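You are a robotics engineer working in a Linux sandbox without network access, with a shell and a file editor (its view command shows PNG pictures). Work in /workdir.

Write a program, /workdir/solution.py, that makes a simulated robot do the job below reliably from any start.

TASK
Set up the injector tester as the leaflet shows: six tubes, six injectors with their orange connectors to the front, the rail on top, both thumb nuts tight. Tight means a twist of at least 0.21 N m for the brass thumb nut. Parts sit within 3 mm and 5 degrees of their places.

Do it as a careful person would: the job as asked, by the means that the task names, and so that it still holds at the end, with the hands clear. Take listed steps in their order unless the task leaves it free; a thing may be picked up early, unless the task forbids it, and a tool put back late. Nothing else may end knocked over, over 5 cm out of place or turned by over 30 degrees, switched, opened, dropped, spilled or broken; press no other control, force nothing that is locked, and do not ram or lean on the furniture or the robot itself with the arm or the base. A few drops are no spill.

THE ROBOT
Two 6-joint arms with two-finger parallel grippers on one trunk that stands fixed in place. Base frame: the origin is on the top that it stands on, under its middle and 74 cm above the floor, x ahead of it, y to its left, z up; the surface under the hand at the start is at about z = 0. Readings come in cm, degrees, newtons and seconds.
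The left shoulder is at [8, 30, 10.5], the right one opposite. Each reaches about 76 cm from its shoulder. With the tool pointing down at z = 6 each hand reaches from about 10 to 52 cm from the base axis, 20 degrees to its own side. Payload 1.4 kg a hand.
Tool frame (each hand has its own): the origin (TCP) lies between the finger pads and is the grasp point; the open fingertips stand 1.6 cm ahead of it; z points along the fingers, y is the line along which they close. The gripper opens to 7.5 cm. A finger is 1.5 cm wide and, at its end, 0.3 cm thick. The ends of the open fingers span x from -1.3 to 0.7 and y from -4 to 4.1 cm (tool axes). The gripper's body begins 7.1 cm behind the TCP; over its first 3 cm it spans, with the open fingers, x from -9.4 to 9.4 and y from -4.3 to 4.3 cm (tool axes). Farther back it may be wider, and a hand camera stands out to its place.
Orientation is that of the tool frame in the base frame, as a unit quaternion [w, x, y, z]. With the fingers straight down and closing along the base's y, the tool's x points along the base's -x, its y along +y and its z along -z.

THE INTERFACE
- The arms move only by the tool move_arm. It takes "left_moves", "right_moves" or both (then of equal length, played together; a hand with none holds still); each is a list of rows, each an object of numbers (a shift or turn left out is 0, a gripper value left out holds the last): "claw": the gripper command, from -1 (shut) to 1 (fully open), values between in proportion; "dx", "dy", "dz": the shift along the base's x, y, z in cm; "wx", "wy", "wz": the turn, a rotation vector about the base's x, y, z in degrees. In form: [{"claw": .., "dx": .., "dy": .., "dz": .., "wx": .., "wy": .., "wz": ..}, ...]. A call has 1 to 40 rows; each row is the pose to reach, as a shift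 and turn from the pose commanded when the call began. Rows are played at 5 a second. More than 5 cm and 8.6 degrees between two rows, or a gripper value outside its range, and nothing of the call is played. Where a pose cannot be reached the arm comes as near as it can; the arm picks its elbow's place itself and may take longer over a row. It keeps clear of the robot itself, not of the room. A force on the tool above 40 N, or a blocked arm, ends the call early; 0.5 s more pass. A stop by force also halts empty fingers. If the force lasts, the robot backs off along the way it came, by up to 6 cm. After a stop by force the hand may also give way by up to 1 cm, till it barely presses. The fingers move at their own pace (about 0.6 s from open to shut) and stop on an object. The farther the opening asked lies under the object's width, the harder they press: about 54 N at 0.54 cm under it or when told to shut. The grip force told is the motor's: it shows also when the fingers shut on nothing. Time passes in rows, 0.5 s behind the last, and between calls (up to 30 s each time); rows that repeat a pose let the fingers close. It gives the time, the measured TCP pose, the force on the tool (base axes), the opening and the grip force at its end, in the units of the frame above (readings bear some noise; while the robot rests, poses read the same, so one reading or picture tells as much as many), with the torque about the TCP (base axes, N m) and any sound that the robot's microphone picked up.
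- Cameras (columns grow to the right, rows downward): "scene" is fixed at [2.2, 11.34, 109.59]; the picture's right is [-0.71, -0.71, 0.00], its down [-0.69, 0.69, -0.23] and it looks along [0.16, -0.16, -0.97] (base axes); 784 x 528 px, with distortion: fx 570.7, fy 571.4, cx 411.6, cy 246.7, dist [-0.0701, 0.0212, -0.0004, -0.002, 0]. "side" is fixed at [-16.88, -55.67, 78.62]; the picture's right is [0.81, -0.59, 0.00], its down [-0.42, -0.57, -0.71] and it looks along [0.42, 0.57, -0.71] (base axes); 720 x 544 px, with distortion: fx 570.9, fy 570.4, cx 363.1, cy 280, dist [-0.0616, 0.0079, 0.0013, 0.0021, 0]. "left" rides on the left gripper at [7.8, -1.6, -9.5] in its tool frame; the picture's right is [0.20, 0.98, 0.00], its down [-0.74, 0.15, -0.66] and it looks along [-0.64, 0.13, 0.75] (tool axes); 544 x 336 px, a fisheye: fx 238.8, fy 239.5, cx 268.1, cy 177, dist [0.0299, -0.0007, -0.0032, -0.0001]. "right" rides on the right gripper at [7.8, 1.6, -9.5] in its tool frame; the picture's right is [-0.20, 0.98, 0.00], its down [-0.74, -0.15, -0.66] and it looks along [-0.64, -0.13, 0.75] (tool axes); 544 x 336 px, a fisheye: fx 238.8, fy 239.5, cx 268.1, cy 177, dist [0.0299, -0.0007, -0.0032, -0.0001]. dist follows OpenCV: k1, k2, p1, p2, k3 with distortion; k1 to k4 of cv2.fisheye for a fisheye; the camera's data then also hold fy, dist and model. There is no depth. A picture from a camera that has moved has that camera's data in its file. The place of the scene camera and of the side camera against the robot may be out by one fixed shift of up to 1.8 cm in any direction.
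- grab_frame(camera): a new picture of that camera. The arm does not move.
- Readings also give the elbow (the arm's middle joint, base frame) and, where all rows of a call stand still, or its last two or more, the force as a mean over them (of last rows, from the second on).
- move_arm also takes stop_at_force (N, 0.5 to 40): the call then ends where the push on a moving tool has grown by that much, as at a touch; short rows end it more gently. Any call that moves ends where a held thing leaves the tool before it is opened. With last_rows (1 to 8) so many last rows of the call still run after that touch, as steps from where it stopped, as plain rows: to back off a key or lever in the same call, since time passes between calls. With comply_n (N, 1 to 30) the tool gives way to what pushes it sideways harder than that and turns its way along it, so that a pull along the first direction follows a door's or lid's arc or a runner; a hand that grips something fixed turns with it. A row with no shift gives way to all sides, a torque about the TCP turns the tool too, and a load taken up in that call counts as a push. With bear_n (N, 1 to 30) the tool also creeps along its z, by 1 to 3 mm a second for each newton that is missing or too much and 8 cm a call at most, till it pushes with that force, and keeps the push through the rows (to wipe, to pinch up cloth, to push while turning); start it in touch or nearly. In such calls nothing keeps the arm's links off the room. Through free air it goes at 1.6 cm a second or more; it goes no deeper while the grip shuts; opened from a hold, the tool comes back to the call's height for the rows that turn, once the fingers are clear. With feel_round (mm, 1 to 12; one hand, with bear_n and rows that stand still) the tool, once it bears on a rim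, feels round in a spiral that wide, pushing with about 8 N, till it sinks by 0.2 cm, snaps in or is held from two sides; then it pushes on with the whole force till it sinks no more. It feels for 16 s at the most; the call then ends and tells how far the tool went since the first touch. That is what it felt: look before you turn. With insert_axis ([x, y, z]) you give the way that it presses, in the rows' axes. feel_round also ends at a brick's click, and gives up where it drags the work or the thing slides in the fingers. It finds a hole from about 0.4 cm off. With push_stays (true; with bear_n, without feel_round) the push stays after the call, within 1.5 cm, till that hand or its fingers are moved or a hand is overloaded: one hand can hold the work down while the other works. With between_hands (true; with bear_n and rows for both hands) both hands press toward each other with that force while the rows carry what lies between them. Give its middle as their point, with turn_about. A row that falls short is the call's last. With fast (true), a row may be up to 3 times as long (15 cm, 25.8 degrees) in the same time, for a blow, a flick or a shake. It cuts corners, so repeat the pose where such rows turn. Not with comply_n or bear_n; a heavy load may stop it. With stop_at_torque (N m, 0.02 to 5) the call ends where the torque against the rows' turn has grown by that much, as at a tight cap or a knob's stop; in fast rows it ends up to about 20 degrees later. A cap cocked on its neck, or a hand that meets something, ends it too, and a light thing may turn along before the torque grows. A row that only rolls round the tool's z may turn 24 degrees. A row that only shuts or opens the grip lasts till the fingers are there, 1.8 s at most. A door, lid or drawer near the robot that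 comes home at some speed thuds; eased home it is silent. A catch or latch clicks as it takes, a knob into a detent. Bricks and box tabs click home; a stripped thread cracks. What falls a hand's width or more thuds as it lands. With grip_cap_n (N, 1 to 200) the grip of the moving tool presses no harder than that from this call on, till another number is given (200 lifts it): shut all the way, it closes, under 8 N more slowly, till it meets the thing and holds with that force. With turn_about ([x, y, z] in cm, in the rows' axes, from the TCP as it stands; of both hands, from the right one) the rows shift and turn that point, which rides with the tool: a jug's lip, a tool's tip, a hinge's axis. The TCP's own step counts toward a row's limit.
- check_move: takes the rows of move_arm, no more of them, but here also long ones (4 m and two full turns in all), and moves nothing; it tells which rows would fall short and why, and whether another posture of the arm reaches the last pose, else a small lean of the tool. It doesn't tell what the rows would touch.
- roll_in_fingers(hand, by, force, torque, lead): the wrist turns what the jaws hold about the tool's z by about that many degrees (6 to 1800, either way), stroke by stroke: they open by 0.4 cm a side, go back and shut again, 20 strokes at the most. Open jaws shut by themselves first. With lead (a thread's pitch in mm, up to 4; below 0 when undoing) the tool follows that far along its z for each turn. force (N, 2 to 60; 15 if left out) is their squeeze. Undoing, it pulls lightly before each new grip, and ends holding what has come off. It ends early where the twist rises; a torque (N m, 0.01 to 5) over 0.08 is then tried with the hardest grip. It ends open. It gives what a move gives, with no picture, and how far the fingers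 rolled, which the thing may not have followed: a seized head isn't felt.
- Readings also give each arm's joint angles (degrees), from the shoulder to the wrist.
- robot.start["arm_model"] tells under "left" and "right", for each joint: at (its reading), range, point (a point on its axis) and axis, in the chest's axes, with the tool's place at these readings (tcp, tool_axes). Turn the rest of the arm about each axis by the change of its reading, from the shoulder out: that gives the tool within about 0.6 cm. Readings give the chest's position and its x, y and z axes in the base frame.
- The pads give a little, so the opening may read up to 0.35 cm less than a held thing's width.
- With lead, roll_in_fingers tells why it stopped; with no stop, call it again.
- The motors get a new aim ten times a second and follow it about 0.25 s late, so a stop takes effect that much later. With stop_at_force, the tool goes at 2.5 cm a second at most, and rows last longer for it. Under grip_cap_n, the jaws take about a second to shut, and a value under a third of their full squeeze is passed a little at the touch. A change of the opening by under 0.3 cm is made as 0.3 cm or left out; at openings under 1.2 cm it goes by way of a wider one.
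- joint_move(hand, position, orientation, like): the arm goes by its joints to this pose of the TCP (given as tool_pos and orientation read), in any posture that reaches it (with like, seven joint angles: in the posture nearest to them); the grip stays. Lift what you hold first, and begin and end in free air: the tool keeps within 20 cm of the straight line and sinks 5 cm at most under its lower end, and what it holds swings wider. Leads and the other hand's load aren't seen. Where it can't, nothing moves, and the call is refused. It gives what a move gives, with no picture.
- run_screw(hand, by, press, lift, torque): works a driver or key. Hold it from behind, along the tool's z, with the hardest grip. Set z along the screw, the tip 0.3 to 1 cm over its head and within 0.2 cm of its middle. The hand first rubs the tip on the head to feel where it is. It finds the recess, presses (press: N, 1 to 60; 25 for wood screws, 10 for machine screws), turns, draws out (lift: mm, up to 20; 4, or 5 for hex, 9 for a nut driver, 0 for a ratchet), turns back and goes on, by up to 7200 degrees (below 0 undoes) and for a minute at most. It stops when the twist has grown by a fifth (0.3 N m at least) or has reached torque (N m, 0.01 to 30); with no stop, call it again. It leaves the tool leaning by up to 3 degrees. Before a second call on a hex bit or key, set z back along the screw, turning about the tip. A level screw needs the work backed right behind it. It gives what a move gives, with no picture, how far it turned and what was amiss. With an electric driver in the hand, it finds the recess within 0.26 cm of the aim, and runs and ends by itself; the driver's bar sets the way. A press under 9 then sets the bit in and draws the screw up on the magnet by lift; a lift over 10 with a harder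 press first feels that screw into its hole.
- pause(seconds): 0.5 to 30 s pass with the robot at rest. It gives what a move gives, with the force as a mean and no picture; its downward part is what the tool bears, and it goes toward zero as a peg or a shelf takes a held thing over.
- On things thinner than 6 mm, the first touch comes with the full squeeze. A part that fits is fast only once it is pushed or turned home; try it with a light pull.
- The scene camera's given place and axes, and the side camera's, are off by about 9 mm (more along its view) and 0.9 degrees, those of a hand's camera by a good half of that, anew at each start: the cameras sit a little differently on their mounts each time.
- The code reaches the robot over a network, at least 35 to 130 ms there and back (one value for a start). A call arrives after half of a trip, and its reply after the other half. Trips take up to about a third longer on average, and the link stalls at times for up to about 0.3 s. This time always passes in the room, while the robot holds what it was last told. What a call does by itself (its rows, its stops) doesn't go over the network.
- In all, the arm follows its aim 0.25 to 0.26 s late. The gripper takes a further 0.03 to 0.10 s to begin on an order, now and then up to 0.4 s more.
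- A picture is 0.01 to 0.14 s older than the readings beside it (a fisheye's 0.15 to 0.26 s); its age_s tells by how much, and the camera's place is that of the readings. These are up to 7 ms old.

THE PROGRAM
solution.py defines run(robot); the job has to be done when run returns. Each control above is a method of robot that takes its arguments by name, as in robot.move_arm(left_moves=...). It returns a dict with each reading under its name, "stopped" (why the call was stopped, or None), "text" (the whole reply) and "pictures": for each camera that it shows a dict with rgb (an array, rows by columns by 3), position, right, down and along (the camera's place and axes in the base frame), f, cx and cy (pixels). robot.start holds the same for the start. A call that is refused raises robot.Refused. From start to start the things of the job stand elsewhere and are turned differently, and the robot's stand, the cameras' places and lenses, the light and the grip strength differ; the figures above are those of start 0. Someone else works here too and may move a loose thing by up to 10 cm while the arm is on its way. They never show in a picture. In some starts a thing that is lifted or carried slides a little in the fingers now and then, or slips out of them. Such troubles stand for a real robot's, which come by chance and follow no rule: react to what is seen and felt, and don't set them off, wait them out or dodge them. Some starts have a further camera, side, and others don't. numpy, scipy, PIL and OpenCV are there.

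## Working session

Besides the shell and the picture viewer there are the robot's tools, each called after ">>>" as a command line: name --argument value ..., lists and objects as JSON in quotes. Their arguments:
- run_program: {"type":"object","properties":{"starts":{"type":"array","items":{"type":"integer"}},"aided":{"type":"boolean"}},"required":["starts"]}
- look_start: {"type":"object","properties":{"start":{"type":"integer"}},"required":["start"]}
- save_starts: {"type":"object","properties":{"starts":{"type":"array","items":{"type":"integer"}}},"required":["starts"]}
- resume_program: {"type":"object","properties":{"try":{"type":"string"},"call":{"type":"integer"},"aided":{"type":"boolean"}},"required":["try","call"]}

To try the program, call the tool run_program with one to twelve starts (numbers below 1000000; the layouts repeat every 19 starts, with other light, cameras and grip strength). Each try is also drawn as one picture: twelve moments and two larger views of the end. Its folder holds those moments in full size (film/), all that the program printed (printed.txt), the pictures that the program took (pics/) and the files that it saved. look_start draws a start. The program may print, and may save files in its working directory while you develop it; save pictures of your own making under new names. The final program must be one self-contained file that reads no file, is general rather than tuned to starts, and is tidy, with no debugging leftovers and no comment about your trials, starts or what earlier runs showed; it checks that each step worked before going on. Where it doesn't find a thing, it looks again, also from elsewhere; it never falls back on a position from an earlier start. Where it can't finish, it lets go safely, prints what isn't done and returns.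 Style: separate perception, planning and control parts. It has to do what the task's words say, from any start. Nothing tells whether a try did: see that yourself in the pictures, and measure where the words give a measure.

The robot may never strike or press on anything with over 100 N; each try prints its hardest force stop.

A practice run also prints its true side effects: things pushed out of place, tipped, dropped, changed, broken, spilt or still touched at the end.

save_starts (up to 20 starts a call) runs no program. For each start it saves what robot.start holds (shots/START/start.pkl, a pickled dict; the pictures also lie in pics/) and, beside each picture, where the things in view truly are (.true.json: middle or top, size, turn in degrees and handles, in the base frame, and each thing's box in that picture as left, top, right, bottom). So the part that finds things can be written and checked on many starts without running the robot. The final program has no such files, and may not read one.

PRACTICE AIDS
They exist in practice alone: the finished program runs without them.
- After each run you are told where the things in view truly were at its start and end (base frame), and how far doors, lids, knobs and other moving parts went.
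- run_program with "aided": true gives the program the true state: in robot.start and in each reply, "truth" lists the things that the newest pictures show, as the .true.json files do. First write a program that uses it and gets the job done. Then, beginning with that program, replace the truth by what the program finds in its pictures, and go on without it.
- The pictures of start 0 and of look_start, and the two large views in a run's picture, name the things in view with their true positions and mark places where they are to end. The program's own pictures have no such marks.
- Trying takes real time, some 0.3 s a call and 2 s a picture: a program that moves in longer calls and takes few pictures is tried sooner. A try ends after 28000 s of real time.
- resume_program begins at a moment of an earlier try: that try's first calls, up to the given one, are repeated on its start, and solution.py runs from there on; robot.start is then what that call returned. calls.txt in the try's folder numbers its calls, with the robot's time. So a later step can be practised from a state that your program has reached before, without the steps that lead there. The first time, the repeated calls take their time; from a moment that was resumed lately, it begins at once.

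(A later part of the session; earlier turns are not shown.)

```bash
cd /workdir/dev/src; cat 55_survey.py 57_bench.py 60_space.py
```

```text
# ======================================================================================
# Perception: searching the whole bench
# ======================================================================================

def patch(xs, ys, z):
    return np.array([[x, y, z] for x in xs for y in ys], float)


def circle(radius, z, count=8):
    return np.array([rot_z(2 * np.pi * k / count) @ [radius, 0, z] for k in range(count)])


def on_axis(*heights):
    return np.outer(heights, UP)


def turns(rest, step_deg, first_deg=-180, last_deg=179):
    return [make_pose(rotation=rot_z(DEG * yaw)) @ rest for yaw in range(first_deg, last_deg + 1, step_deg)]


def tilted(shape, step_deg, tilts_deg=(90,), rolls_deg=(0,), floors=(0,)):
    """Poses of a shape that is rolled about its axis, tilted, set on a floor and turned every way."""
    poses = [make_pose(rotation=rot_y(tilt * DEG) @ rot_z(roll * DEG)) for tilt in tilts_deg for roll in rolls_deg]
    return [turned for pose, floor in itertools.product(poses, floors)
            for turned in turns(shifted(pose, (floor - Body(shape, pose).bottom) * UP), step_deg)]


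STANDING, FALLEN, PROPPED = range(3)
RARITY = (0.0, 0.02, 0.08)


class Kind:
    """A kind of thing: its shape, spots of known paint on it, and its poses when standing, fallen or propped up.

    Around the first group of spots, at the distance halo, that paint should not show.
    """

    def __init__(self, name, number, shape, spots, halo, standing, fallen=(), propped=()):
        self.name, self.number, self.shape, self.spots, self.halo = name, number, shape, spots, halo
        self.rests = standing, fallen, propped
        self.middle = spots[0][1].mean(0)
        self.core = np.vstack([self.middle, *[points for _, points in spots[1:]]])
        self.size = np.ptp(surface_points(shape), axis=0).max()

    def upset(self, pose):
        """Whether a thing at a pose is standing, fallen or propped up."""
        return next((level for level in (STANDING, FALLEN)
                     if any(abs(tilt_of(pose) - tilt_of(rest)) < 0.07 for rest in self.rests[level])), PROPPED)


UPRIGHT = np.eye(4)
FLOORS = (0.0, 2.2)
STANDS = Kind("stand", 1, STAND, [("slate", patch(np.linspace(-4.3, 4.3, 4), np.linspace(-18.8, 18.8, 10), 1)),
                                  ("black", patch([-4.3, 4.3], np.linspace(-17, 17, 10), 1))], 2.0,
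              turns(UPRIGHT, 3, -45, 45))
LEAFLETS = Kind("leaflet", 1, LEAFLET, [("white", np.vstack([patch([0.57 * z], np.linspace(-20.3, 20.3, 8), z)
                                                             for z in (1, 9, 17, 25)]))], 2.2,
                turns(UPRIGHT, 3, -30, 30))
HOLDERS = Kind("holder", 1, HOLDER, [("white", patch([-5.2, 0, 5.2], np.linspace(-6.9, 6.9, 7), 2))], 3.0,
               turns(UPRIGHT, 6, -90, 89))
TUBES = Kind("tube", 6, TUBE, [("white", np.vstack([circle(1.1, 9.8), circle(1.1, 8.8)])),
                               ("glass", on_axis(1, 2.5, 4, 5.5, 7))], 1.3,
             [UPRIGHT], tilted(TUBE, 10), tilted(TUBE, 15, (20, 38, 56, 74, 106, 124, 142)))
INJECTORS = Kind("injector", 6, INJECTOR, [("orange", patch([-1.5, -2.0], [-0.3, 0.3], 4.4)),
                                           ("black", on_axis(5, 5.8, 6.4))], 1.4,
                 turns(make_pose(0.6 * UP), 12),
                 tilted(INJECTOR, 12, [90], (83, -83), FLOORS) + tilted(INJECTOR, 12, [65], [180], FLOORS),
                 tilted(INJECTOR, 24, (20, 45, 70, 90, 115), range(0, 360, 60), FLOORS))
RAILS = Kind("rail", 1, RAIL, [("red", patch([-0.6, 0.6], np.linspace(-16.2, 16.2, 12), 1.5))], 2.2,
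             turns(UPRIGHT, 3, -90, 89), tilted(RAIL, 3))
NUTS = Kind("thumb nut", 2, NUT, [("brass", circle(0.9, 1.4))], 1.3,
            [UPRIGHT], tilted(NUT, 360, [180]) + tilted(NUT, 30, (60.4, 90)))


class TopView:
    """A picture redrawn as seen from straight above, in layers that are true to scale at their heights."""

    CELL = 0.35
    UNSEEN = 0.45

    def __init__(self, picture, low, high):
        self.picture, self.layers = picture, {}
        self.places = np.stack(np.meshgrid(*map(np.arange, low, high, [self.CELL] * 2), indexing="ij"), -1)

    def layer(self, height, paint):
        if height not in self.layers:
            pixels = self.picture.pixels(np.dstack([self.places, np.full(self.places.shape[:2], height)]))
            self.layers[height] = self.picture.shows(pixels, 0), self.picture.sample(pixels)
        if (height, paint) not in self.layers:
            shown, colours = self.layers[height]
            self.layers[height, paint] = np.where(shown, likeness(colours, paint), self.UNSEEN).astype(np.float32)
        return self.layers[height, paint]

    def mean_at(self, points, paint):
        """For each cell, how much the points, counted from there, look like the paint."""
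        size = self.places.shape[1::-1]
        shifts = [np.float32([[1, 0, -round(y / self.CELL)], [0, 1, -round(x / self.CELL)]]) for x, y, _ in points]
        return sum(cv2.warpAffine(self.layer(round(point[2]), paint), shift, size, flags=cv2.INTER_NEAREST)
                   for point, shift in zip(points, shifts)) / len(points)

    def score(self, kind, pose):
        """For each cell, how much a thing at the pose, counted from there, suits the picture."""
        groups = [(paint, transform(pose, points)) for paint, points in kind.spots]
        paint, points = groups[0]
        halo = (points[:, None] + circle(kind.halo, 0, 12)).reshape(-1, 3)
        hull = cv2.convexHull(points[:, :2].astype(np.float32))
        halo = halo[[cv2.pointPolygonTest(hull, tuple(p[:2]), True) < -0.9 * kind.halo for p in halo]]
        halo = halo[np.linspace(0, len(halo) - 1, min(len(halo), 10 + len(points) // 2)).astype(int)]
        return np.prod([self.mean_at(p, c) ** (1 if p is points else 0.5) for c, p in groups]
                       + [1 - self.mean_at(halo, paint)], axis=0)

    def guesses(self, kind, upset, least=0.3):
        """For each place that looks like a thing of the kind, its likely poses there and how upset they are."""
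        rests = [(shifted(rest, -transform(rest, kind.middle) * [1, 1, 0]), level)
                 for level in range(upset + 1) for rest in kind.rests[level]]
        scores = np.array([self.score(kind, rest) for rest, _ in rests])
        best = scores.max(0)
        for _ in range(2 * kind.number + 2):
            cell = np.unravel_index(best.argmax(), best.shape)
            if best[cell] < least:
                return
            near = np.linalg.norm(self.places - self.places[cell], axis=-1) < 2 * kind.halo
            best[np.linalg.norm(self.places - self.places[cell], axis=-1) < (2.6 if kind.number > 1 else 8)] = 0
            local = scores[:, near]
            yield [(shifted(rests[k][0], [*self.places[near][local[k].argmax()], 0]), rests[k][1])
                   for k in np.argsort(-local.max(1)) if local[k].max() > 0.6 * local.max()]


def on_bench(pose, shift, turn_deg, rise=0.1, tilt_deg=0.3):
    """Covariance, in its own axes, of the pose of a thing that rests on the bench."""
    back = block_diag(pose[:3, :3].T, pose[:3, :3].T)
    return back @ spread(np.array([shift, shift, rise]), np.array([tilt_deg, tilt_deg, turn_deg])) @ back.T


def fit_body(picture, shape, pose, cov, screens=()):
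    return fit_outline(picture, [Body(shape, pose)], screens, pose, cov)


def fit_guess(picture, kind, guess, upset, screens, rise):
    """Fit a guessed pose. A loose thing is then moved along the line of sight until it rests where the guess did."""
    match = fit_body(picture, kind.shape, guess,
                     on_bench(guess, 0.35, 60 / kind.size, rise, 10 if upset == PROPPED else 0.3), screens)
    if kind is not STANDS:
        ray = match.pose[:3, 3] - picture.pose[:3, 3]
        drop = Body(kind.shape, guess).bottom - Body(kind.shape, match.pose).bottom
        match.pose = shifted(match.pose, ray * drop / ray[2])
    match.quality -= RARITY[upset]
    return match


def find(view, kind, screens, upset=STANDING, rise=0.1, is_possible=lambda *guess: True):
    """Matches for the things of a kind that a top view shows, in poses that are no more upset than given."""
    most = (4, 10, 12) if view.picture.fisheye else (1, 4, 0)
    for guesses in view.guesses(kind, upset):
        tried = []
        for pose, level in guesses:
            apart = [np.linalg.norm(twist_between(pose, other) * [0.3, 0.3, 0.3, 1, 1, 1])
                     for other, its_level in tried if its_level == level]
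            if len(apart) < most[level] and min(apart, default=1) > 0.55 and is_possible(kind, pose, level):
                tried.append((pose, level))
        fits = [(fit_guess(view.picture, kind, pose, level, screens, rise), level) for pose, level in tried]
        if matches := [match for match, level in fits if is_possible(kind, match.pose, level)]:
            yield max(matches, key=lambda match: match.quality)


# ======================================================================================
# Perception: what is known about the bench
# ======================================================================================

SEAT_Z = {TUBES: FLOOR_Z, INJECTORS: 10.4, RAILS: 16.0, NUTS: 19.3}
RAIL_TOP = 18.58
KINDS = (LEAFLETS, HOLDERS, RAILS, TUBES, INJECTORS, NUTS)
# The least quality of a match for a thing that is found in a top view, and for one that is seen again from near.
FOUND = {LEAFLETS: 0.55, HOLDERS: 0.55, RAILS: 0.8, TUBES: 0.68, INJECTORS: 0.62, NUTS: 0.72}
SEEN_AGAIN = {LEAFLETS: 0.55, HOLDERS: 0.5, RAILS: 0.58, TUBES: 0.62, INJECTORS: 0.67, NUTS: 0.68}
DOUBTED, BELIEVED, CONFIRMED = range(3)


def is_seen(kind, match, lenience=0.0):
    return match.quality >= SEEN_AGAIN[kind] - lenience and match.share > 0.3


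class Thing(Body):
    """A loose thing of some kind, and how far its pose is trusted."""

    def __init__(self, kind, pose, trust=DOUBTED):
        super().__init__(kind.shape, pose)
        self.kind, self.trust = kind, trust

    @property
    def middle(self):
        return transform(self.pose, self.kind.middle)

    def is_like(self, other):
        return cdist(self.surface[::2], other.surface).min(1).max() < 2.0

    def is_in_line(self, picture, other):
        """Whether two things would show in the same place of a picture."""
        ray = unit(self.middle - picture.pose[:3, 3])
        return np.linalg.norm(np.cross(ray, other.middle - self.middle)) < max(1.8, 0.2 * self.kind.size)


def between_pads(pose):
    """The pose in the tool frame into which the pads press a round part from a given pose in that frame."""
    held = transform(inverse(pose), [0, 0, 0.5]) * UP
    turn = Rotation.from_rotvec(np.cross(pose[:3, 2], unit(pose[:3, 2] * [1, 0, 1]))).as_matrix() @ pose[:3, :3]
    return make_pose(transform(pose, held) * [1, 0, 1] - turn @ held, turn)


class Bench:
    """The stand, the parts that are in place in it, and the loose things around it."""

    def __init__(self, calibration):
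        self.calibration = calibration
        self.things = []
        self.placed = {}

    @property
    def stand(self):
        return Body(STAND, self.calibration.stand)

    def seat(self, kind, slot):
        """The pose of a part that is in its place."""
        y = 0.0 if kind is RAILS else STUD_Y[slot] if kind is NUTS else HOLE_Y[slot]
        return self.calibration.stand @ make_pose([0, y, SEAT_Z[kind]])

    def part(self, kind, slot):
        return Body(kind.shape, self.calibration.stand @ self.placed[kind, slot])

    def put(self, kind, slot, rise=0.0):
        self.placed[kind, slot] = shifted(inverse(self.calibration.stand) @ self.seat(kind, slot), rise * UP)

    def loosen(self, kind, slot, pose):
        """Count a placed part as a loose thing at a pose, or as lost if there is none."""
        del self.placed[kind, slot]
        if pose is not None:
            self.things.append(Thing(kind, pose, CONFIRMED))

    def has_twin(self, thing):
        """Whether a thing is only another sighting of one that is trusted."""
        return any(other.trust != DOUBTED and np.linalg.norm(other.middle - thing.middle) < 1.3
                   for other in self.loose(thing.kind) if other is not thing)

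    def is_in_stand(self, pose):
        x, y, z = transform(inverse(self.calibration.stand), pose[:3, 3])
        return abs(x) < 2.5 and abs(y) < 17 and z > 1.5 and tilt_of(pose) < 0.4

    def occupants(self, kind, pose):
        """The loose things of a kind that are in the way of another one at a pose."""
        return [thing for thing in self.loose(kind) if thing.distance(Body(kind.shape, pose).surface).min() < 0.2]

    def loose(self, kind):
        return [thing for thing in self.things if thing.kind is kind]

    def bodies(self, *without):
        """All but the stand, and but some loose things or (kind, slot) pairs."""
        return ([self.part(*key) for key in self.placed if key not in without]
                + [thing for thing in self.things if thing not in without])

    def obstacles(self, *without):
        return [self.stand] + self.bodies(*without)

    def landmarks(self):
        """The stand and the parts that it holds in known poses, and the keys of these parts."""
        keys = [key for key in self.placed if key[0] is not NUTS]
        return [self.stand] + [self.part(*key) for key in keys], keys

    def missing(self):
        """The kinds of which fewer things are known than there are."""
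        return [kind for kind in KINDS if len(self.loose(kind)) + sum(k is kind for k, _ in self.placed) < kind.number]

    def is_possible(self, kind, pose, upset):
        """Whether a thing can rest at a pose: not inside a big thing, not in the air, and not propped on nothing."""
        body = Body(kind.shape, pose)
        big = [self.stand] + [thing for thing in self.things if thing.kind in KINDS[:min(2, KINDS.index(kind))]]
        if any(other.distance(transform(pose, kind.core)).min() < 0 for other in big):
            return False
        supports = big if body.bottom > 1 else self.obstacles() if upset == PROPPED else None
        return supports is None or any(other.distance(body.surface).min() < 0.8 for other in supports)

    def matches(self, view, screens, kind, upset, rise=0.1, near=None):
        """The good matches for the things of a kind in a top view, or for those near a point; the best come first."""
        def is_wanted(kind, pose, level):
            return ((near is None or np.linalg.norm((transform(pose, kind.middle) - near)[:2]) < 2.2 + 0.08 * kind.size)
                    and self.is_possible(kind, pose, level))

        hiding = screens + self.obstacles(*[t for t in self.things if t.kind is kind or t.kind is not LEAFLETS])
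        return sorted((match for match in find(view, kind, hiding, upset, rise, is_wanted)
                       if match.quality >= FOUND[kind] and match.share > 0.4), key=lambda match: -match.quality)

    def take_in(self, view, screens, kinds, upset, rise=0.1):
        """Add the things that a top view shows and that are new, and doubt those that it lacks."""
        for kind in kinds:
            shown = [Thing(kind, self.part(*key).pose) for key in self.placed if key[0] is kind]
            for match in self.matches(view, screens, kind, upset, rise):
                new = Thing(kind, match.pose)
                if len(shown) < kind.number + (kind.number > 1) and not any(new.is_in_line(view.picture, other) for other in shown):
                    shown.append(new)
                    if not any(new.is_like(known) for known in self.loose(kind)):
                        self.things.append(new)
            for thing in self.loose(kind):
                if not any(thing.is_like(other) for other in shown) and self.is_gone(view.picture, thing, screens):
                    thing.trust = DOUBTED

    def is_gone(self, picture, thing, screens):
        match = fit_body(picture, thing.shape, thing.pose, on_bench(thing.pose, 0.5, 3), screens + self.obstacles(thing))
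        return match.share > 0.7 and match.quality < FOUND[thing.kind] - 0.15


# ======================================================================================
# Planning: free space and paths
# ======================================================================================

def tool_pose(position, heading, tilt, lean=0.0):
    """A tool that points down, tilted toward heading and leaning about that direction."""
    return make_pose(position, rot_z(heading) @ rot_x(lean) @ rot_y(-tilt) @ TOOL_DOWN)


def park_pose(hand):
    heading = 105 * DEG * SIDE[hand]
    return tool_pose(arm_base(hand) + rot_z(heading) @ [31, 0, 14.5], heading, 26 * DEG)


def berth(hand, joints, tool):
    """Balls round an arm that the other one has to keep out of."""
    return np.vstack(arm_balls(hand, joints, tool)) + [0, 0, 0, 2.5]


def parked_berth(hand):
    """The berth of the other arm while it is parked."""
    other = HANDS[1 - HANDS.index(hand)]
    return berth(other, solve_joints(other, park_pose(other)), park_pose(other))


def straight(start, end, step=1.5, turn_deg=5.0):
    """Poses on the straight way from start (left out) to end."""
    shift = end[:3, 3] - start[:3, 3]
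    turn = twist_between(start, end)[3:]
    count = int(max(np.linalg.norm(shift) / step, np.linalg.norm(turn) / DEG / turn_deg)) + 1
    return [shifted(start @ from_twist(np.r_[0, 0, 0, turn * k / count]), shift * k / count)
            for k in range(1, count + 1)]


def as_balls(bodies):
    """The surfaces of some bodies as balls without a radius."""
    points = np.vstack([np.zeros((0, 3)), *[body.surface for body in bodies]])
    return np.c_[points, np.zeros(len(points))]


class Space:
    """The room that one arm has, with a given opening and load, among the things around it."""

    def __init__(self, hand, calibration, obstacles, balls, width, load=None):
        self.hand, self.calibration = hand, calibration
        self.balls = np.vstack([as_balls(obstacles), balls, TRUNK_BALLS])
        carried = [Body(gripper_shape(hand, round(width, 1)), np.eye(4))] + ([load] if load else [])
        solids = [(body.pose, solid) for body in carried for solid in body.solids]
        self.normals = np.vstack([solid.normals @ pose[:3, :3].T for pose, solid in solids])
        self.offsets = np.hstack([solid.offsets + solid.normals @ pose[:3, :3].T @ pose[:3, 3]
                                  for pose, solid in solids])
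        self.firsts = np.cumsum([0] + [len(solid.offsets) for _, solid in solids[:-1]])
        self.corners = np.vstack([transform(pose, solid.corners) for pose, solid in solids])

    def joints(self, tool):
        return self.calibration.joints(self.hand, tool)

    def slack(self, tool):
        return joint_slack(self.joints(tool))

    def lowest(self, tool):
        """Height of the lowest point of the gripper, its camera and its load."""
        camera = HAND_BALLS[self.hand][-1]
        return min(transform(tool, self.corners)[:, 2].min(), transform(tool, camera[:3])[2] - camera[3])

    def gap(self, tool):
        """The least distance (up to 3 cm) to anything but the bench; below 0 if the pose is not possible."""
        joints = self.joints(tool)
        if joint_slack(joints) < 0 or self.lowest(tool) < -0.3:
            return -9.0
        near, far = arm_balls(self.hand, joints, tool)
        balls = np.vstack([self.balls, near])
        to_links = (cdist(far[:, :3], balls[:, :3]) - far[:, 3:]).min(0) - balls[:, 3]
        local = transform(inverse(tool), balls[:, :3])
        reach = balls[:, 3:] + 3
        close = np.all((local > self.corners.min(0) - reach) & (local < self.corners.max(0) + reach), 1)
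        heights = local[close] @ self.normals.T - self.offsets
        to_hand = np.maximum.reduceat(heights, self.firsts, 1).min(1) - balls[close, 3]
        return min(to_links.min() - 0.5, to_hand.min(initial=3.0))

    def least_gap(self, poses, enough=-np.inf):
        """The least gap over some poses; the search ends at the first that is under enough."""
        least = 3.0
        for pose in poses:
            least = min(least, self.gap(pose))
            if least < enough:
                break
        return least

    def raised(self, tool, height, inward=0.0):
        """A pose above tool, tilted outward as far as the wrist needs, with nothing below height."""
        out = unit((tool[:3, 3] - arm_base(self.hand)) * [1, 1, 0])
        for back, tilt in itertools.product((0, 4, 8), DEG * np.arange(0, 70, 4)):
            turn = Rotation.from_rotvec(tilt * np.cross(out, UP)).as_matrix()
            pose = make_pose(tool[:3, 3] - (inward + back) * out, turn @ tool[:3, :3])
            pose = shifted(pose, max(0, height - self.lowest(pose)) * UP)
            if self.slack(pose) > 1:
                return pose
        return None

    def swing(self, start, end):
        """Poses on the way on which all joints turn evenly."""
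        first, last = self.joints(start), self.joints(end)
        count = int(np.max(np.abs(last - first) / DEG / [2.5, 2.5, 3, 4, 4, 5])) + 1
        return [self.calibration.tool(self.hand, joints) for joints in np.linspace(first, last, count + 1)[1:]]

    def passable(self, way, start, margin):
        """Whether a way keeps the margin, but for its ends, which may lie nearer to things."""
        ends = [(pose, min(self.gap(pose), self.lowest(pose)) - 0.15) for pose in (start, way[-1])]
        for pose in way[len(way) // 2::4] + way[::-1]:
            needed = min([margin] + [gap + 0.1 * np.linalg.norm(pose[:3, 3] - end[:3, 3]) for end, gap in ends])
            if min(self.gap(pose), self.lowest(pose)) < max(needed, -1):
                return False
        return True

    def way(self, start, end, height=0.0, margin=1.5):
        """A free way from start to end that crosses at least at the given height, or None."""
        for inward, rise in itertools.product((0, 8, 16), (0, 4, 8, 12, 17, 23)):
            above = self.raised(start, height + rise, inward), self.raised(end, height + rise, inward)
            if above[0] is None or above[1] is None:
                continue
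            for climb in (straight, self.swing):
                way = climb(start, above[0]) + self.swing(*above) + climb(above[1], end)
                if self.passable(way, start, margin):
                    return way
        return self.detour(start, end, margin)

    def detour(self, start, end, margin, tries=400):
        """A free way found by growing two trees of random postures toward each other, or None."""
        random = np.random.default_rng(0)
        trees = [[(self.joints(pose), [pose])] for pose in (start, end)]
        for attempt in range(tries):
            grown, other = trees[attempt % 2], trees[1 - attempt % 2]
            joints, way = grown[random.integers(len(grown))]
            joints = joints + DEG * random.normal(size=6) * [15, 15, 15, 20, 12, 25] * random.uniform(0.2, 1.5)
            pose = self.calibration.tool(self.hand, joints)
            if self.gap(pose) < 0 or not np.allclose(self.joints(pose), joints, atol=0.01):
                continue
            branch = self.swing(way[-1], pose)
            if self.passable(branch, way[-1], margin):
                grown.append((joints, way + branch))
                rest = min(other, key=lambda node: np.linalg.norm(node[0] - joints))[1]
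                link = self.swing(pose, rest[-1])
                if self.gap(pose) >= margin and self.passable(link, pose, margin):
                    whole = way + branch + link + rest[::-1]
                    return whole[::-1] if attempt % 2 else whole
        return None
```

```bash
cd /workdir/dev/src; cat 62_grasp.py 64_plan.py 70_arm.py
```

```text
# ======================================================================================
# Planning: viewpoints and grasps
# ======================================================================================

def heading_from(hand, point):
    way = point - arm_base(hand)
    return np.arctan2(way[1], way[0])


def viewpoints(space, point, distances, slopes_deg, lowest, seed, count=60):
    """Free tool poses whose camera sees a point from a range of distances and of angles from the vertical."""
    random, poses = np.random.default_rng(seed), []
    for _ in range(100 * count):
        aside = DEG * random.uniform(12, 35)
        tool = tool_pose(point, heading_from(space.hand, point) + DEG * random.uniform(-80, 80),
                         DEG * random.uniform(*slopes_deg) - aside, DEG * random.uniform(-20, 20))
        eye = random.uniform(*distances) * np.array([np.sin(aside), 0, -np.cos(aside)])
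        tool = tool @ make_pose(eye - camera_mount(space.hand)[:3, 3])
        if space.slack(tool) > 5 and space.lowest(tool) > lowest and space.gap(tool) > 2.9:
            poses.append(tool)
            if len(poses) == count:
                break
    return poses


def near_view_merit(picture, body, screens, earlier=None):
    """How well a picture from a planned place would show a body, and from another side than an earlier one did.

    A part in the stand should be seen from its front.
    """
    middle = body.surface.mean(0)
    to_eye = picture.pose[:3, 3] - middle
    frontal = 1.3 - unit(to_eye)[0] if body.position[2] > 9 else 1.0
    fresh = np.linalg.norm(np.cross(unit(to_eye), unit(earlier.pose[:3, 3] - middle))) if earlier else 1.0
    return Outline(picture, [body], screens, body.pose).share ** 2 * frontal * fresh / np.linalg.norm(to_eye)


def side_view_merit(picture, part, screens, other_eye):
    """How well a picture from a planned place would show a part, beside one that is taken from other_eye.

    The stand should show below the part, and the plain bench behind it.
    """
    eye = picture.pose[:3, 3]
    ray = unit(part.position - eye)
    across = np.cross(ray, unit(part.position - other_eye))[2]
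    below = picture.shows(picture.pixels(part.position - on_axis(3, 6, 9, 12, 15)))
    plain = 1.0 if ray[2] < -0.72 * abs(ray[0]) else 0.35
    return (Outline(picture, [part], screens, part.pose).share ** 2 * abs(across) * below.mean() * plain
            / np.linalg.norm(part.surface - eye, axis=1).max())


class Grip:
    """A place at which a part is held, and what it costs to use it.

    The point at height on the part's axis lies depth ahead of the TCP, where the part is width wide.
    There the part may rock by about rock degrees between the pads.
    """

    def __init__(self, height, depth, width, tilts, headings=range(-180, 180, 10), cost=0.0, rock=0.3):
        self.height, self.depth, self.width, self.cost, self.rock = height, depth, width, cost, rock
        self.tilts, self.headings = np.arange(tilts[0], tilts[1] + 1, 7.5), headings

    def is_felt(self, opening):
        """Whether shut fingers with this opening have the part between them."""
        return -0.4 < opening - self.width < 0.2

    def tool(self, heading, tilt):
        """The tool's pose in the part's frame."""
        return tool_pose(self.height * UP, heading, tilt) @ make_pose([0, 0, -self.depth])


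NUT_RIM = Grip(1.39, 0.7, 2.78, (-45, 180))
GRIPS = {TUBES: [Grip(9.1, 0.3, 3.0, (-60, 120)), Grip(5.0, 0.4, 3.0, (-120, 120), cost=6),
                 *[Grip(height, 1.05, 3.0, (-150, 150), cost=10) for height in (9.1, 5.0, 1.2)]],
         INJECTORS: [Grip(4.2, 0.7, 1.88, (-60, 60), (-180, -170, -10, 0, 10, 170)),
                     Grip(6.25, 0.95, 1.38, (-105, 105), cost=5, rock=1.0),
                     Grip(2.2, 0.95, 1.86, (-120, 120), cost=12),
                     Grip(6.25, 1.2, 1.38, (-135, 135), (-97, -83, 83, 97), cost=9, rock=1.0),
                     Grip(2.2, 1.2, 1.86, (-135, 135), (-97, -83, 83, 97), cost=13)],
         RAILS: [Grip(3.5, 0.9, 1.4, (-45, 90), rock=1.0), Grip(1.6, 0.3, 2.54, (-45, 60), (-90, 90), cost=2)],
         NUTS: [NUT_RIM, Grip(1.05, 1.15, 2.78, (-172.5, 180), cost=8), Grip(0.25, 1.2, 1.78, (120, 240), cost=6)]}
SYMMETRY_DEG = {TUBES: 10, INJECTORS: 360, RAILS: 180, NUTS: 10}


class Hold:
    """One way for a hand to hold a part: a tool pose in the part's frame, and those that its symmetry makes alike."""

    def __init__(self, kind, hand, grip, tool, cost=0.0):
        self.kind, self.hand, self.grip, self.cost = kind, hand, grip, cost
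        self.tools = turns(tool, SYMMETRY_DEG[kind], 0, 359)

    def fits(self):
        """Whether the part is clear of the hand, but for the pads."""
        points = transform(inverse(self.tools[0]), surface_points(self.kind.shape))
        balls = HAND_BALLS[self.hand]
        return (cdist(points, balls[:, :3]) > balls[:, 3]).all() and all(
            Body(gripper_shape(self.hand, round(self.grip.width + play, 1)), np.eye(4)).distance(points).min() > 0
            for play in (0.1, 0.8, 1.5))


@functools.lru_cache(maxsize=None)
def holds_of(kind):
    """All holds for a kind. In the cheap ones the tool is steep and the camera sees the part's side and front."""
    holds = []
    for hand, grip in itertools.product(HANDS, GRIPS[kind]):
        for heading, tilt in itertools.product(grip.headings, grip.tilts):
            if -SYMMETRY_DEG[kind] <= 2 * heading < SYMMETRY_DEG[kind]:
                cost = grip.cost + min((tilt / 30) ** 2, 6) + 6 * (tilt < 0) + (kind is INJECTORS) * (heading / 64) ** 2
                holds.append(Hold(kind, hand, grip, grip.tool(heading * DEG, tilt * DEG), cost))
    return sorted(filter(Hold.fits, holds), key=lambda hold: hold.cost)


class Stroke:
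    """How one hand turns a nut: tilted, and clockwise about the stud through some headings.

    The wrist cannot point the tool straight down as high as the nuts sit, so it cannot simply roll.
    """

    def __init__(self, hand, tilt, headings):
        self.hand, self.tilt, self.headings = hand, tilt, headings
        self.angle = headings[0] - headings[-1]
        self.merit = self.angle - 1.2 * tilt

    def tools(self, nut):
        """The tool's poses from the stroke's start to its end."""
        return [nut @ NUT_RIM.tool(heading, self.tilt) for heading in self.headings]


def plan_strokes(space, highest, lowest):
    """The free strokes of one arm for a nut on its way between two poses."""
    for tilt in DEG * np.arange(24, 49, 6):
        def is_free(heading):
            tools = [nut @ NUT_RIM.tool(heading, tilt) for nut in (highest, lowest)]
            return all(space.slack(tool) > 4 and space.gap(tool) > 0.1 and space.gap(shifted(tool, 0.8 * UP)) > 0.8
                       for tool in tools)

        for free, run in itertools.groupby(DEG * np.arange(176, -180, -4), is_free):
            headings = np.array(list(run))
            if free and len(headings) > 8:
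                yield Stroke(space.hand, tilt, headings)


# ======================================================================================
# Planning: transfers of parts
# ======================================================================================

# How far above its seat a part begins to enter it, and how much higher it is lined up.
ENTRY = {TUBES: 4.7, INJECTORS: 1.6, RAILS: 4.6, NUTS: 1.3}
HOVER = 0.8


class Stance:
    """A tool pose at a part, the opening of the fingers there, the shift by which they leave, and its cost."""

    def __init__(self, tool, width, back, cost):
        self.tool, self.width, self.back, self.cost = tool, width, back, cost


class Station:
    """A pose at which a part lies or may be put, and the stances in which it can be held there."""

    def __init__(self, bench, kind, pose, thing=None, plays=(2.0, 1.0)):
        self.part, self.kind, self.thing, self.plays = Body(kind.shape, pose), kind, thing, plays
        self.entry = ENTRY[kind] if bench.is_in_stand(pose) else 1.8
        self.calibration, self.to_stand = bench.calibration, inverse(bench.stand.pose)
        self.obstacles = bench.obstacles(*([thing] if thing else bench.occupants(kind, pose)))
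        self.space = functools.lru_cache(maxsize=None)(self._space)
        self.stance = functools.lru_cache(maxsize=None)(self._best_stance)

    def _space(self, hand, width):
        return Space(hand, self.calibration, self.obstacles, parked_berth(hand), width)

    def _best_stance(self, hold, spare=1.0):
        best = None
        for cost, index in sorted((self.reach_cost(hold, tool, spare), k) for k, tool in enumerate(hold.tools)):
            if cost + 1.5 >= (best.cost if best else np.inf):
                break
            best = cheapest([best, self.stance_at(hold, hold.tools[index], spare)])
        return best

    def reach_cost(self, hold, in_part, spare):
        """How awkward a tool pose is for the arm."""
        tool = self.part.pose @ in_part
        if tool[2, 2] > -0.3 - 0.15 * spare or abs(tool[2, 1]) > 0.5 - 0.1 * spare:
            return np.inf
        slack = joint_slack(self.calibration.joints(hold.hand, shifted(tool, (self.entry + HOVER) * UP)))
        if slack > 0:
            slack = min(slack, joint_slack(self.calibration.joints(hold.hand, tool)))
        return 8 / min(slack, 20) + 15 * tool[2, 1] ** 2 if slack > 1 + 1.5 * spare else np.inf

    def hidden_share(self, hand, tool):
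        eye, points = (tool @ camera_mount(hand))[:3, 3], self.part.surface[::3]
        return np.mean(np.any([body.hides(eye, points) for body in self.obstacles], axis=0))

    def stance_at(self, hold, in_part, spare, ways=None):
        """The best stance for a tool pose in the part's frame and some ways out, or None if there is no room.

        A plan keeps some room to spare (1), which may be used up (0) when it is carried out.
        """
        tool, stances, least = self.part.pose @ in_part, [], 0.1 * spare
        ways = ways or (UP, unit(UP - tool[:3, 2]), -tool[:3, 2])
        cost = self.reach_cost(hold, in_part, spare)
        clear = max(self.part.surface[:, 2].max() - tool[2, 3] + 2.5, 3.0)
        for play in self.plays if cost < np.inf else ():
            space = self.space(hold.hand, hold.grip.width + play)
            if space.lowest(tool) < 0.4 * spare - 0.25:
                continue
            gap = space.least_gap([tool, *straight(tool, shifted(tool, (self.entry + HOVER) * UP), 2.0)], least)
            for way in ways if gap >= least else ():
                back = way * clear / way[2]
                room = min(gap, space.least_gap(straight(tool, shifted(tool, back), 2.0), least))
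                if room >= least:
                    stances.append(Stance(tool, hold.grip.width + play, back, cost + 2 / np.clip(room, 0.05, 1.5)
                                          + 3 * (play < self.plays[0]) - 0.1 * space.gap(shifted(tool, back))))
            if gap > 0.7 and stances:
                break
        best = cheapest(stances)
        if best and self.thing:
            best.cost += 8 * self.hidden_share(hold.hand, tool) ** 2
        return best


def cheapest(options):
    return min((option for option in options if option), key=lambda option: option.cost, default=None)


class Transfer:
    """A plan to take a part at one station and to put it down at another."""

    def __init__(self, hold, origin, target, cost):
        self.hold, self.origin, self.target = hold, origin, target
        self.pick = origin.stance(hold)
        self.in_part = inverse(origin.part.pose) @ self.pick.tool
        self.cost = cost + self.pick.cost + target.stance(hold).cost


def best_transfer(origins, targets, failed=()):
    """The cheapest transfer from one of some stations to one of others, which come with their later costs.

    Holds that are like those that have failed cost more.
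    """
    best = None
    for hold in holds_of(origins[0].kind):
        shunned = sum(2 + 4 * (old is hold) for old in failed if (old.hand, old.grip) == (hold.hand, hold.grip))
        for (target, later_cost), origin in itertools.product(targets.items(), origins):
            cost = hold.cost + shunned + later_cost
            ends = (origin, target) if len(origins) < len(targets) else (target, origin)
            if (not best or cost + 3 < best.cost) and all(end.stance(hold) for end in ends):
                best = cheapest([best, Transfer(hold, origin, target, cost)])
    return best


LAID_DOWN = {TUBES: [UPRIGHT, *tilted(TUBE, 60)], INJECTORS: tilted(INJECTOR, 60, [90], (83, -83)),
             RAILS: turns(UPRIGHT, 30, -90, 89), NUTS: [UPRIGHT, *tilted(NUT, 45, (97.5, 60.4))]}
REGRASP_COST = 8.0


def resting_places(bench, kind):
    """Stations near the stand at which a part can be put down to be taken in another way."""
    obstacles = np.vstack([as_balls(bench.obstacles()), TRUNK_BALLS])

    def clearance(points):
        x, y, _ = transform(inverse(bench.stand.pose), points).T
        to_things = (cdist(points[:, :2], obstacles[:, :2]) - obstacles[:, 3]).min(1)
        return np.min([to_things, points[:, 0] - 6, 26 - x, 46 - np.abs(y)], axis=0)

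    grid, spots = transform(bench.stand.pose, patch(np.arange(-20, 21, 2.0), np.arange(-40, 41, 2.0), 0)), []
    for spot in grid[np.argsort(-clearance(grid))]:
        if len(spots) < 6 and all(np.linalg.norm(spot - other) > 16 for other in spots):
            spots.append(spot)
    poses = [shifted(rest, spot - Body(kind.shape, rest).surface.mean(0) * [1, 1, 0])
             for spot, rest in itertools.product(spots, LAID_DOWN[kind])]
    poses = [pose for pose in poses if clearance(Body(kind.shape, pose).surface[::2]).min() > 2.0]
    if kind is INJECTORS:
        seats = [bench.seat(kind, slot) for slot in range(6)
                 if (TUBES, slot) in bench.placed and (kind, slot) not in bench.placed]
        poses += [seat @ turn for seat in seats[::2] for turn in turns(UPRIGHT, 30)]
    return [Station(bench, kind, pose) for pose in poses]


def plan_transfer(bench, things, targets, failed=()):
    """The first transfer of the best chain that brings one of some things to one of some stations, or None."""
    origins = [Station(bench, thing.kind, thing.pose, thing) for thing in things]
    targets, rests, best = dict.fromkeys(targets, 0.0), None, None
    for legs in range(1, 5):
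        best = cheapest([best, best_transfer(origins, targets, failed)])
        if best and best.cost < 32 * legs:
            break
        rests = resting_places(bench, things[0].kind) if rests is None else [r for r in rests if r not in targets]
        onward = {rest: best_transfer([rest], targets) for rest in rests}
        targets = {rest: transfer.cost + REGRASP_COST for rest, transfer in onward.items() if transfer}
    return best


# ======================================================================================
# Control: the arms
# ======================================================================================

class Trouble(Exception):
    """A step did not work as planned."""


FULL_WIDTH = 7.5


class Load(Body):
    """A part in the fingers; its pose is given in the tool frame."""

    def __init__(self, hold, pose):
        super().__init__(hold.kind.shape, between_pads(pose), spread(0.1, 1))
        self.kind, self.hand, self.grip = hold.kind, hold.hand, hold.grip

    @property
    def hold(self):
        return Hold(self.kind, self.hand, self.grip, inverse(self.pose))


class Arm:
    """One arm: its readings, its true pose by the calibration, and its moves."""

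    def __init__(self, rig, hand):
        self.rig, self.hand = rig, hand
        self.mount = camera_mount(hand)
        self.trim = np.eye(4)
        self.load = None

    def reading(self, name):
        return np.array(self.rig.readings[f"{self.hand}_{name}"], float)

    @property
    def reported(self):
        """The tool's pose as the motors tell it."""
        return make_pose(self.reading("tool_pos"),
                         Rotation.from_quat(np.roll(self.reading("orientation"), -1)).as_matrix())

    @property
    def joints(self):
        joints = solve_joints(self.hand, self.reported)
        return DEG * np.delete(self.reading("joint angles"), 2) if joints is None else joints

    @property
    def tool(self):
        """The tool's true pose: that of the calibration, trimmed by what the last picture from nearby showed."""
        return self.rig.calibration.tool(self.hand, self.joints) @ self.trim

    @property
    def width(self):
        return float(self.reading("gripper_width"))

    @property
    def holds(self):
        """Whether the fingers still have their load between them."""
        return self.load is not None and self.width > 0.5

    @property
    def force(self):
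        return self.reading("wrist_force")

    @property
    def twist(self):
        """Torque about the vertical on the tool, from the part of it that the big joints' friction leaves alone."""
        line = self.reported[:3, :3] @ WRIST_TO_TCP
        return float(self.reading("wrist_torque") @ line / line[2])

    def bodies(self, tool):
        """The gripper and its load at a tool pose."""
        gripper = Body(gripper_shape(self.hand, round(self.width, 1)), tool)
        return [gripper, Body(self.load.shape, tool @ self.load.pose)] if self.load else [gripper]

    def play(self, rows, **options):
        """One call of move_arm. Returns why it stopped early, or None."""
        self.rig.readings = self.rig.call("move_arm", **{f"{self.hand}_moves": rows}, **options)
        return self.rig.readings["stopped"]

    def aim(self, tool):
        """The pose that the motors have to report for the tool to truly be at a pose."""
        joints = self.rig.calibration.joints(self.hand, tool @ inverse(self.trim))
        if joints is None:
            raise Trouble("a pose is out of reach")
        return arm_chain(self.hand, joints)[2]

    def rows(self, aims):
        """Rows that lead from the reported pose through the aims."""
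        start = self.reported
        steps = [np.r_[aim[:3, 3] - start[:3, 3], start[:3, :3] @ twist_between(start, aim)[3:] / DEG]
                 for aim in aims]
        return [dict(zip(("dx", "dy", "dz", "wx", "wy", "wz"), step.tolist())) for step in steps]

    def follow(self, poses, **options):
        """Lead the tool through poses and let it come to rest. Returns why it stopped early, or None."""
        aims = [self.reported]
        for pose in poses:
            aims += straight(aims[-1], self.aim(pose), 3.0, 8.2)
        aims = aims[1:]
        while aims:
            now, aims = straight(self.reported, aims[0], 4.5, 8.0) + aims[1:36], aims[36:]
            stopped = self.play(self.rows(now if aims else now + now[-1:]), **options)
            miss = twist_between(self.reported, now[-1])
            if stopped or np.linalg.norm(miss[:3]) > 2.0 or np.linalg.norm(miss[3:]) > 6 * DEG:
                return stopped or "the arm fell short"
        return None

    def move(self, poses):
        """Lead the tool through free poses."""
        stopped = self.follow(poses)
        if stopped:
            raise Trouble(f"the {self.hand} arm stopped: {stopped}")

    def move_to(self, pose):
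        self.move(straight(self.tool, pose))

    def creep(self, tool, sink=0.0, **options):
        """Take most of a short way to a pose, as the joints overshoot it when they break loose, and sink further."""
        near = self.tool @ from_twist(0.7 * twist_between(self.tool, tool))
        return self.follow(straight(self.tool, shifted(near, -sink * UP), 0.4), **options)

    def settle(self, tool, shift, turn=1.5 * DEG):
        """Creep toward a near pose until the tool is within a shift and a turn of it, or leans on something."""
        for _ in range(4):
            miss = (tool[:3, 3] - self.tool[:3, 3]) * [1, 1, 0.6]
            near = np.linalg.norm(miss) < shift and np.linalg.norm(twist_between(self.tool, tool)[3:]) < turn
            if near or self.force @ unit(miss) < -13:
                break
            stopped = self.creep(tool)
            if stopped:
                raise Trouble(f"the {self.hand} arm stopped: {stopped}")

    def open(self, width=FULL_WIDTH, **options):
        self.play([{"claw": float(np.clip(2 * width / FULL_WIDTH - 1, -1, 1))}] * 2, **options)


class Rig:
    """The robot: its two arms, their calibration and its cameras."""

    def __init__(self, robot):
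        self.robot, self.readings = robot, robot.start
        self.calibration = Calibration()
        self.arms = {hand: Arm(self, hand) for hand in HANDS}
        self.gains = {}

    def other(self, arm):
        return next(other for other in self.arms.values() if other is not arm)

    def call(self, control, **arguments):
        try:
            return getattr(self.robot, control)(**arguments)
        except self.robot.Refused as refusal:
            raise Trouble(f"{control} was refused: {refusal}") from refusal

    def picture(self, camera, pose=None):
        """A new picture with balanced colours; pose is where the camera truly is, if that is known."""
        picture = Picture(self.call("grab_frame", camera=camera)["pictures"][camera])
        if pose is not None:
            picture.pose = pose
        self.gains[camera] = picture.balance(self.calibration.stand[1, 3], self.gains.get(camera))
        return picture

    def space(self, arm, obstacles, width=None, load=None):
        """The room that an arm has beside the other one."""
        other = self.other(arm)
        return Space(arm.hand, self.calibration, obstacles + other.bodies(other.tool),
                     berth(other.hand, other.joints, other.tool),
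                     arm.width if width is None else width, load)
```

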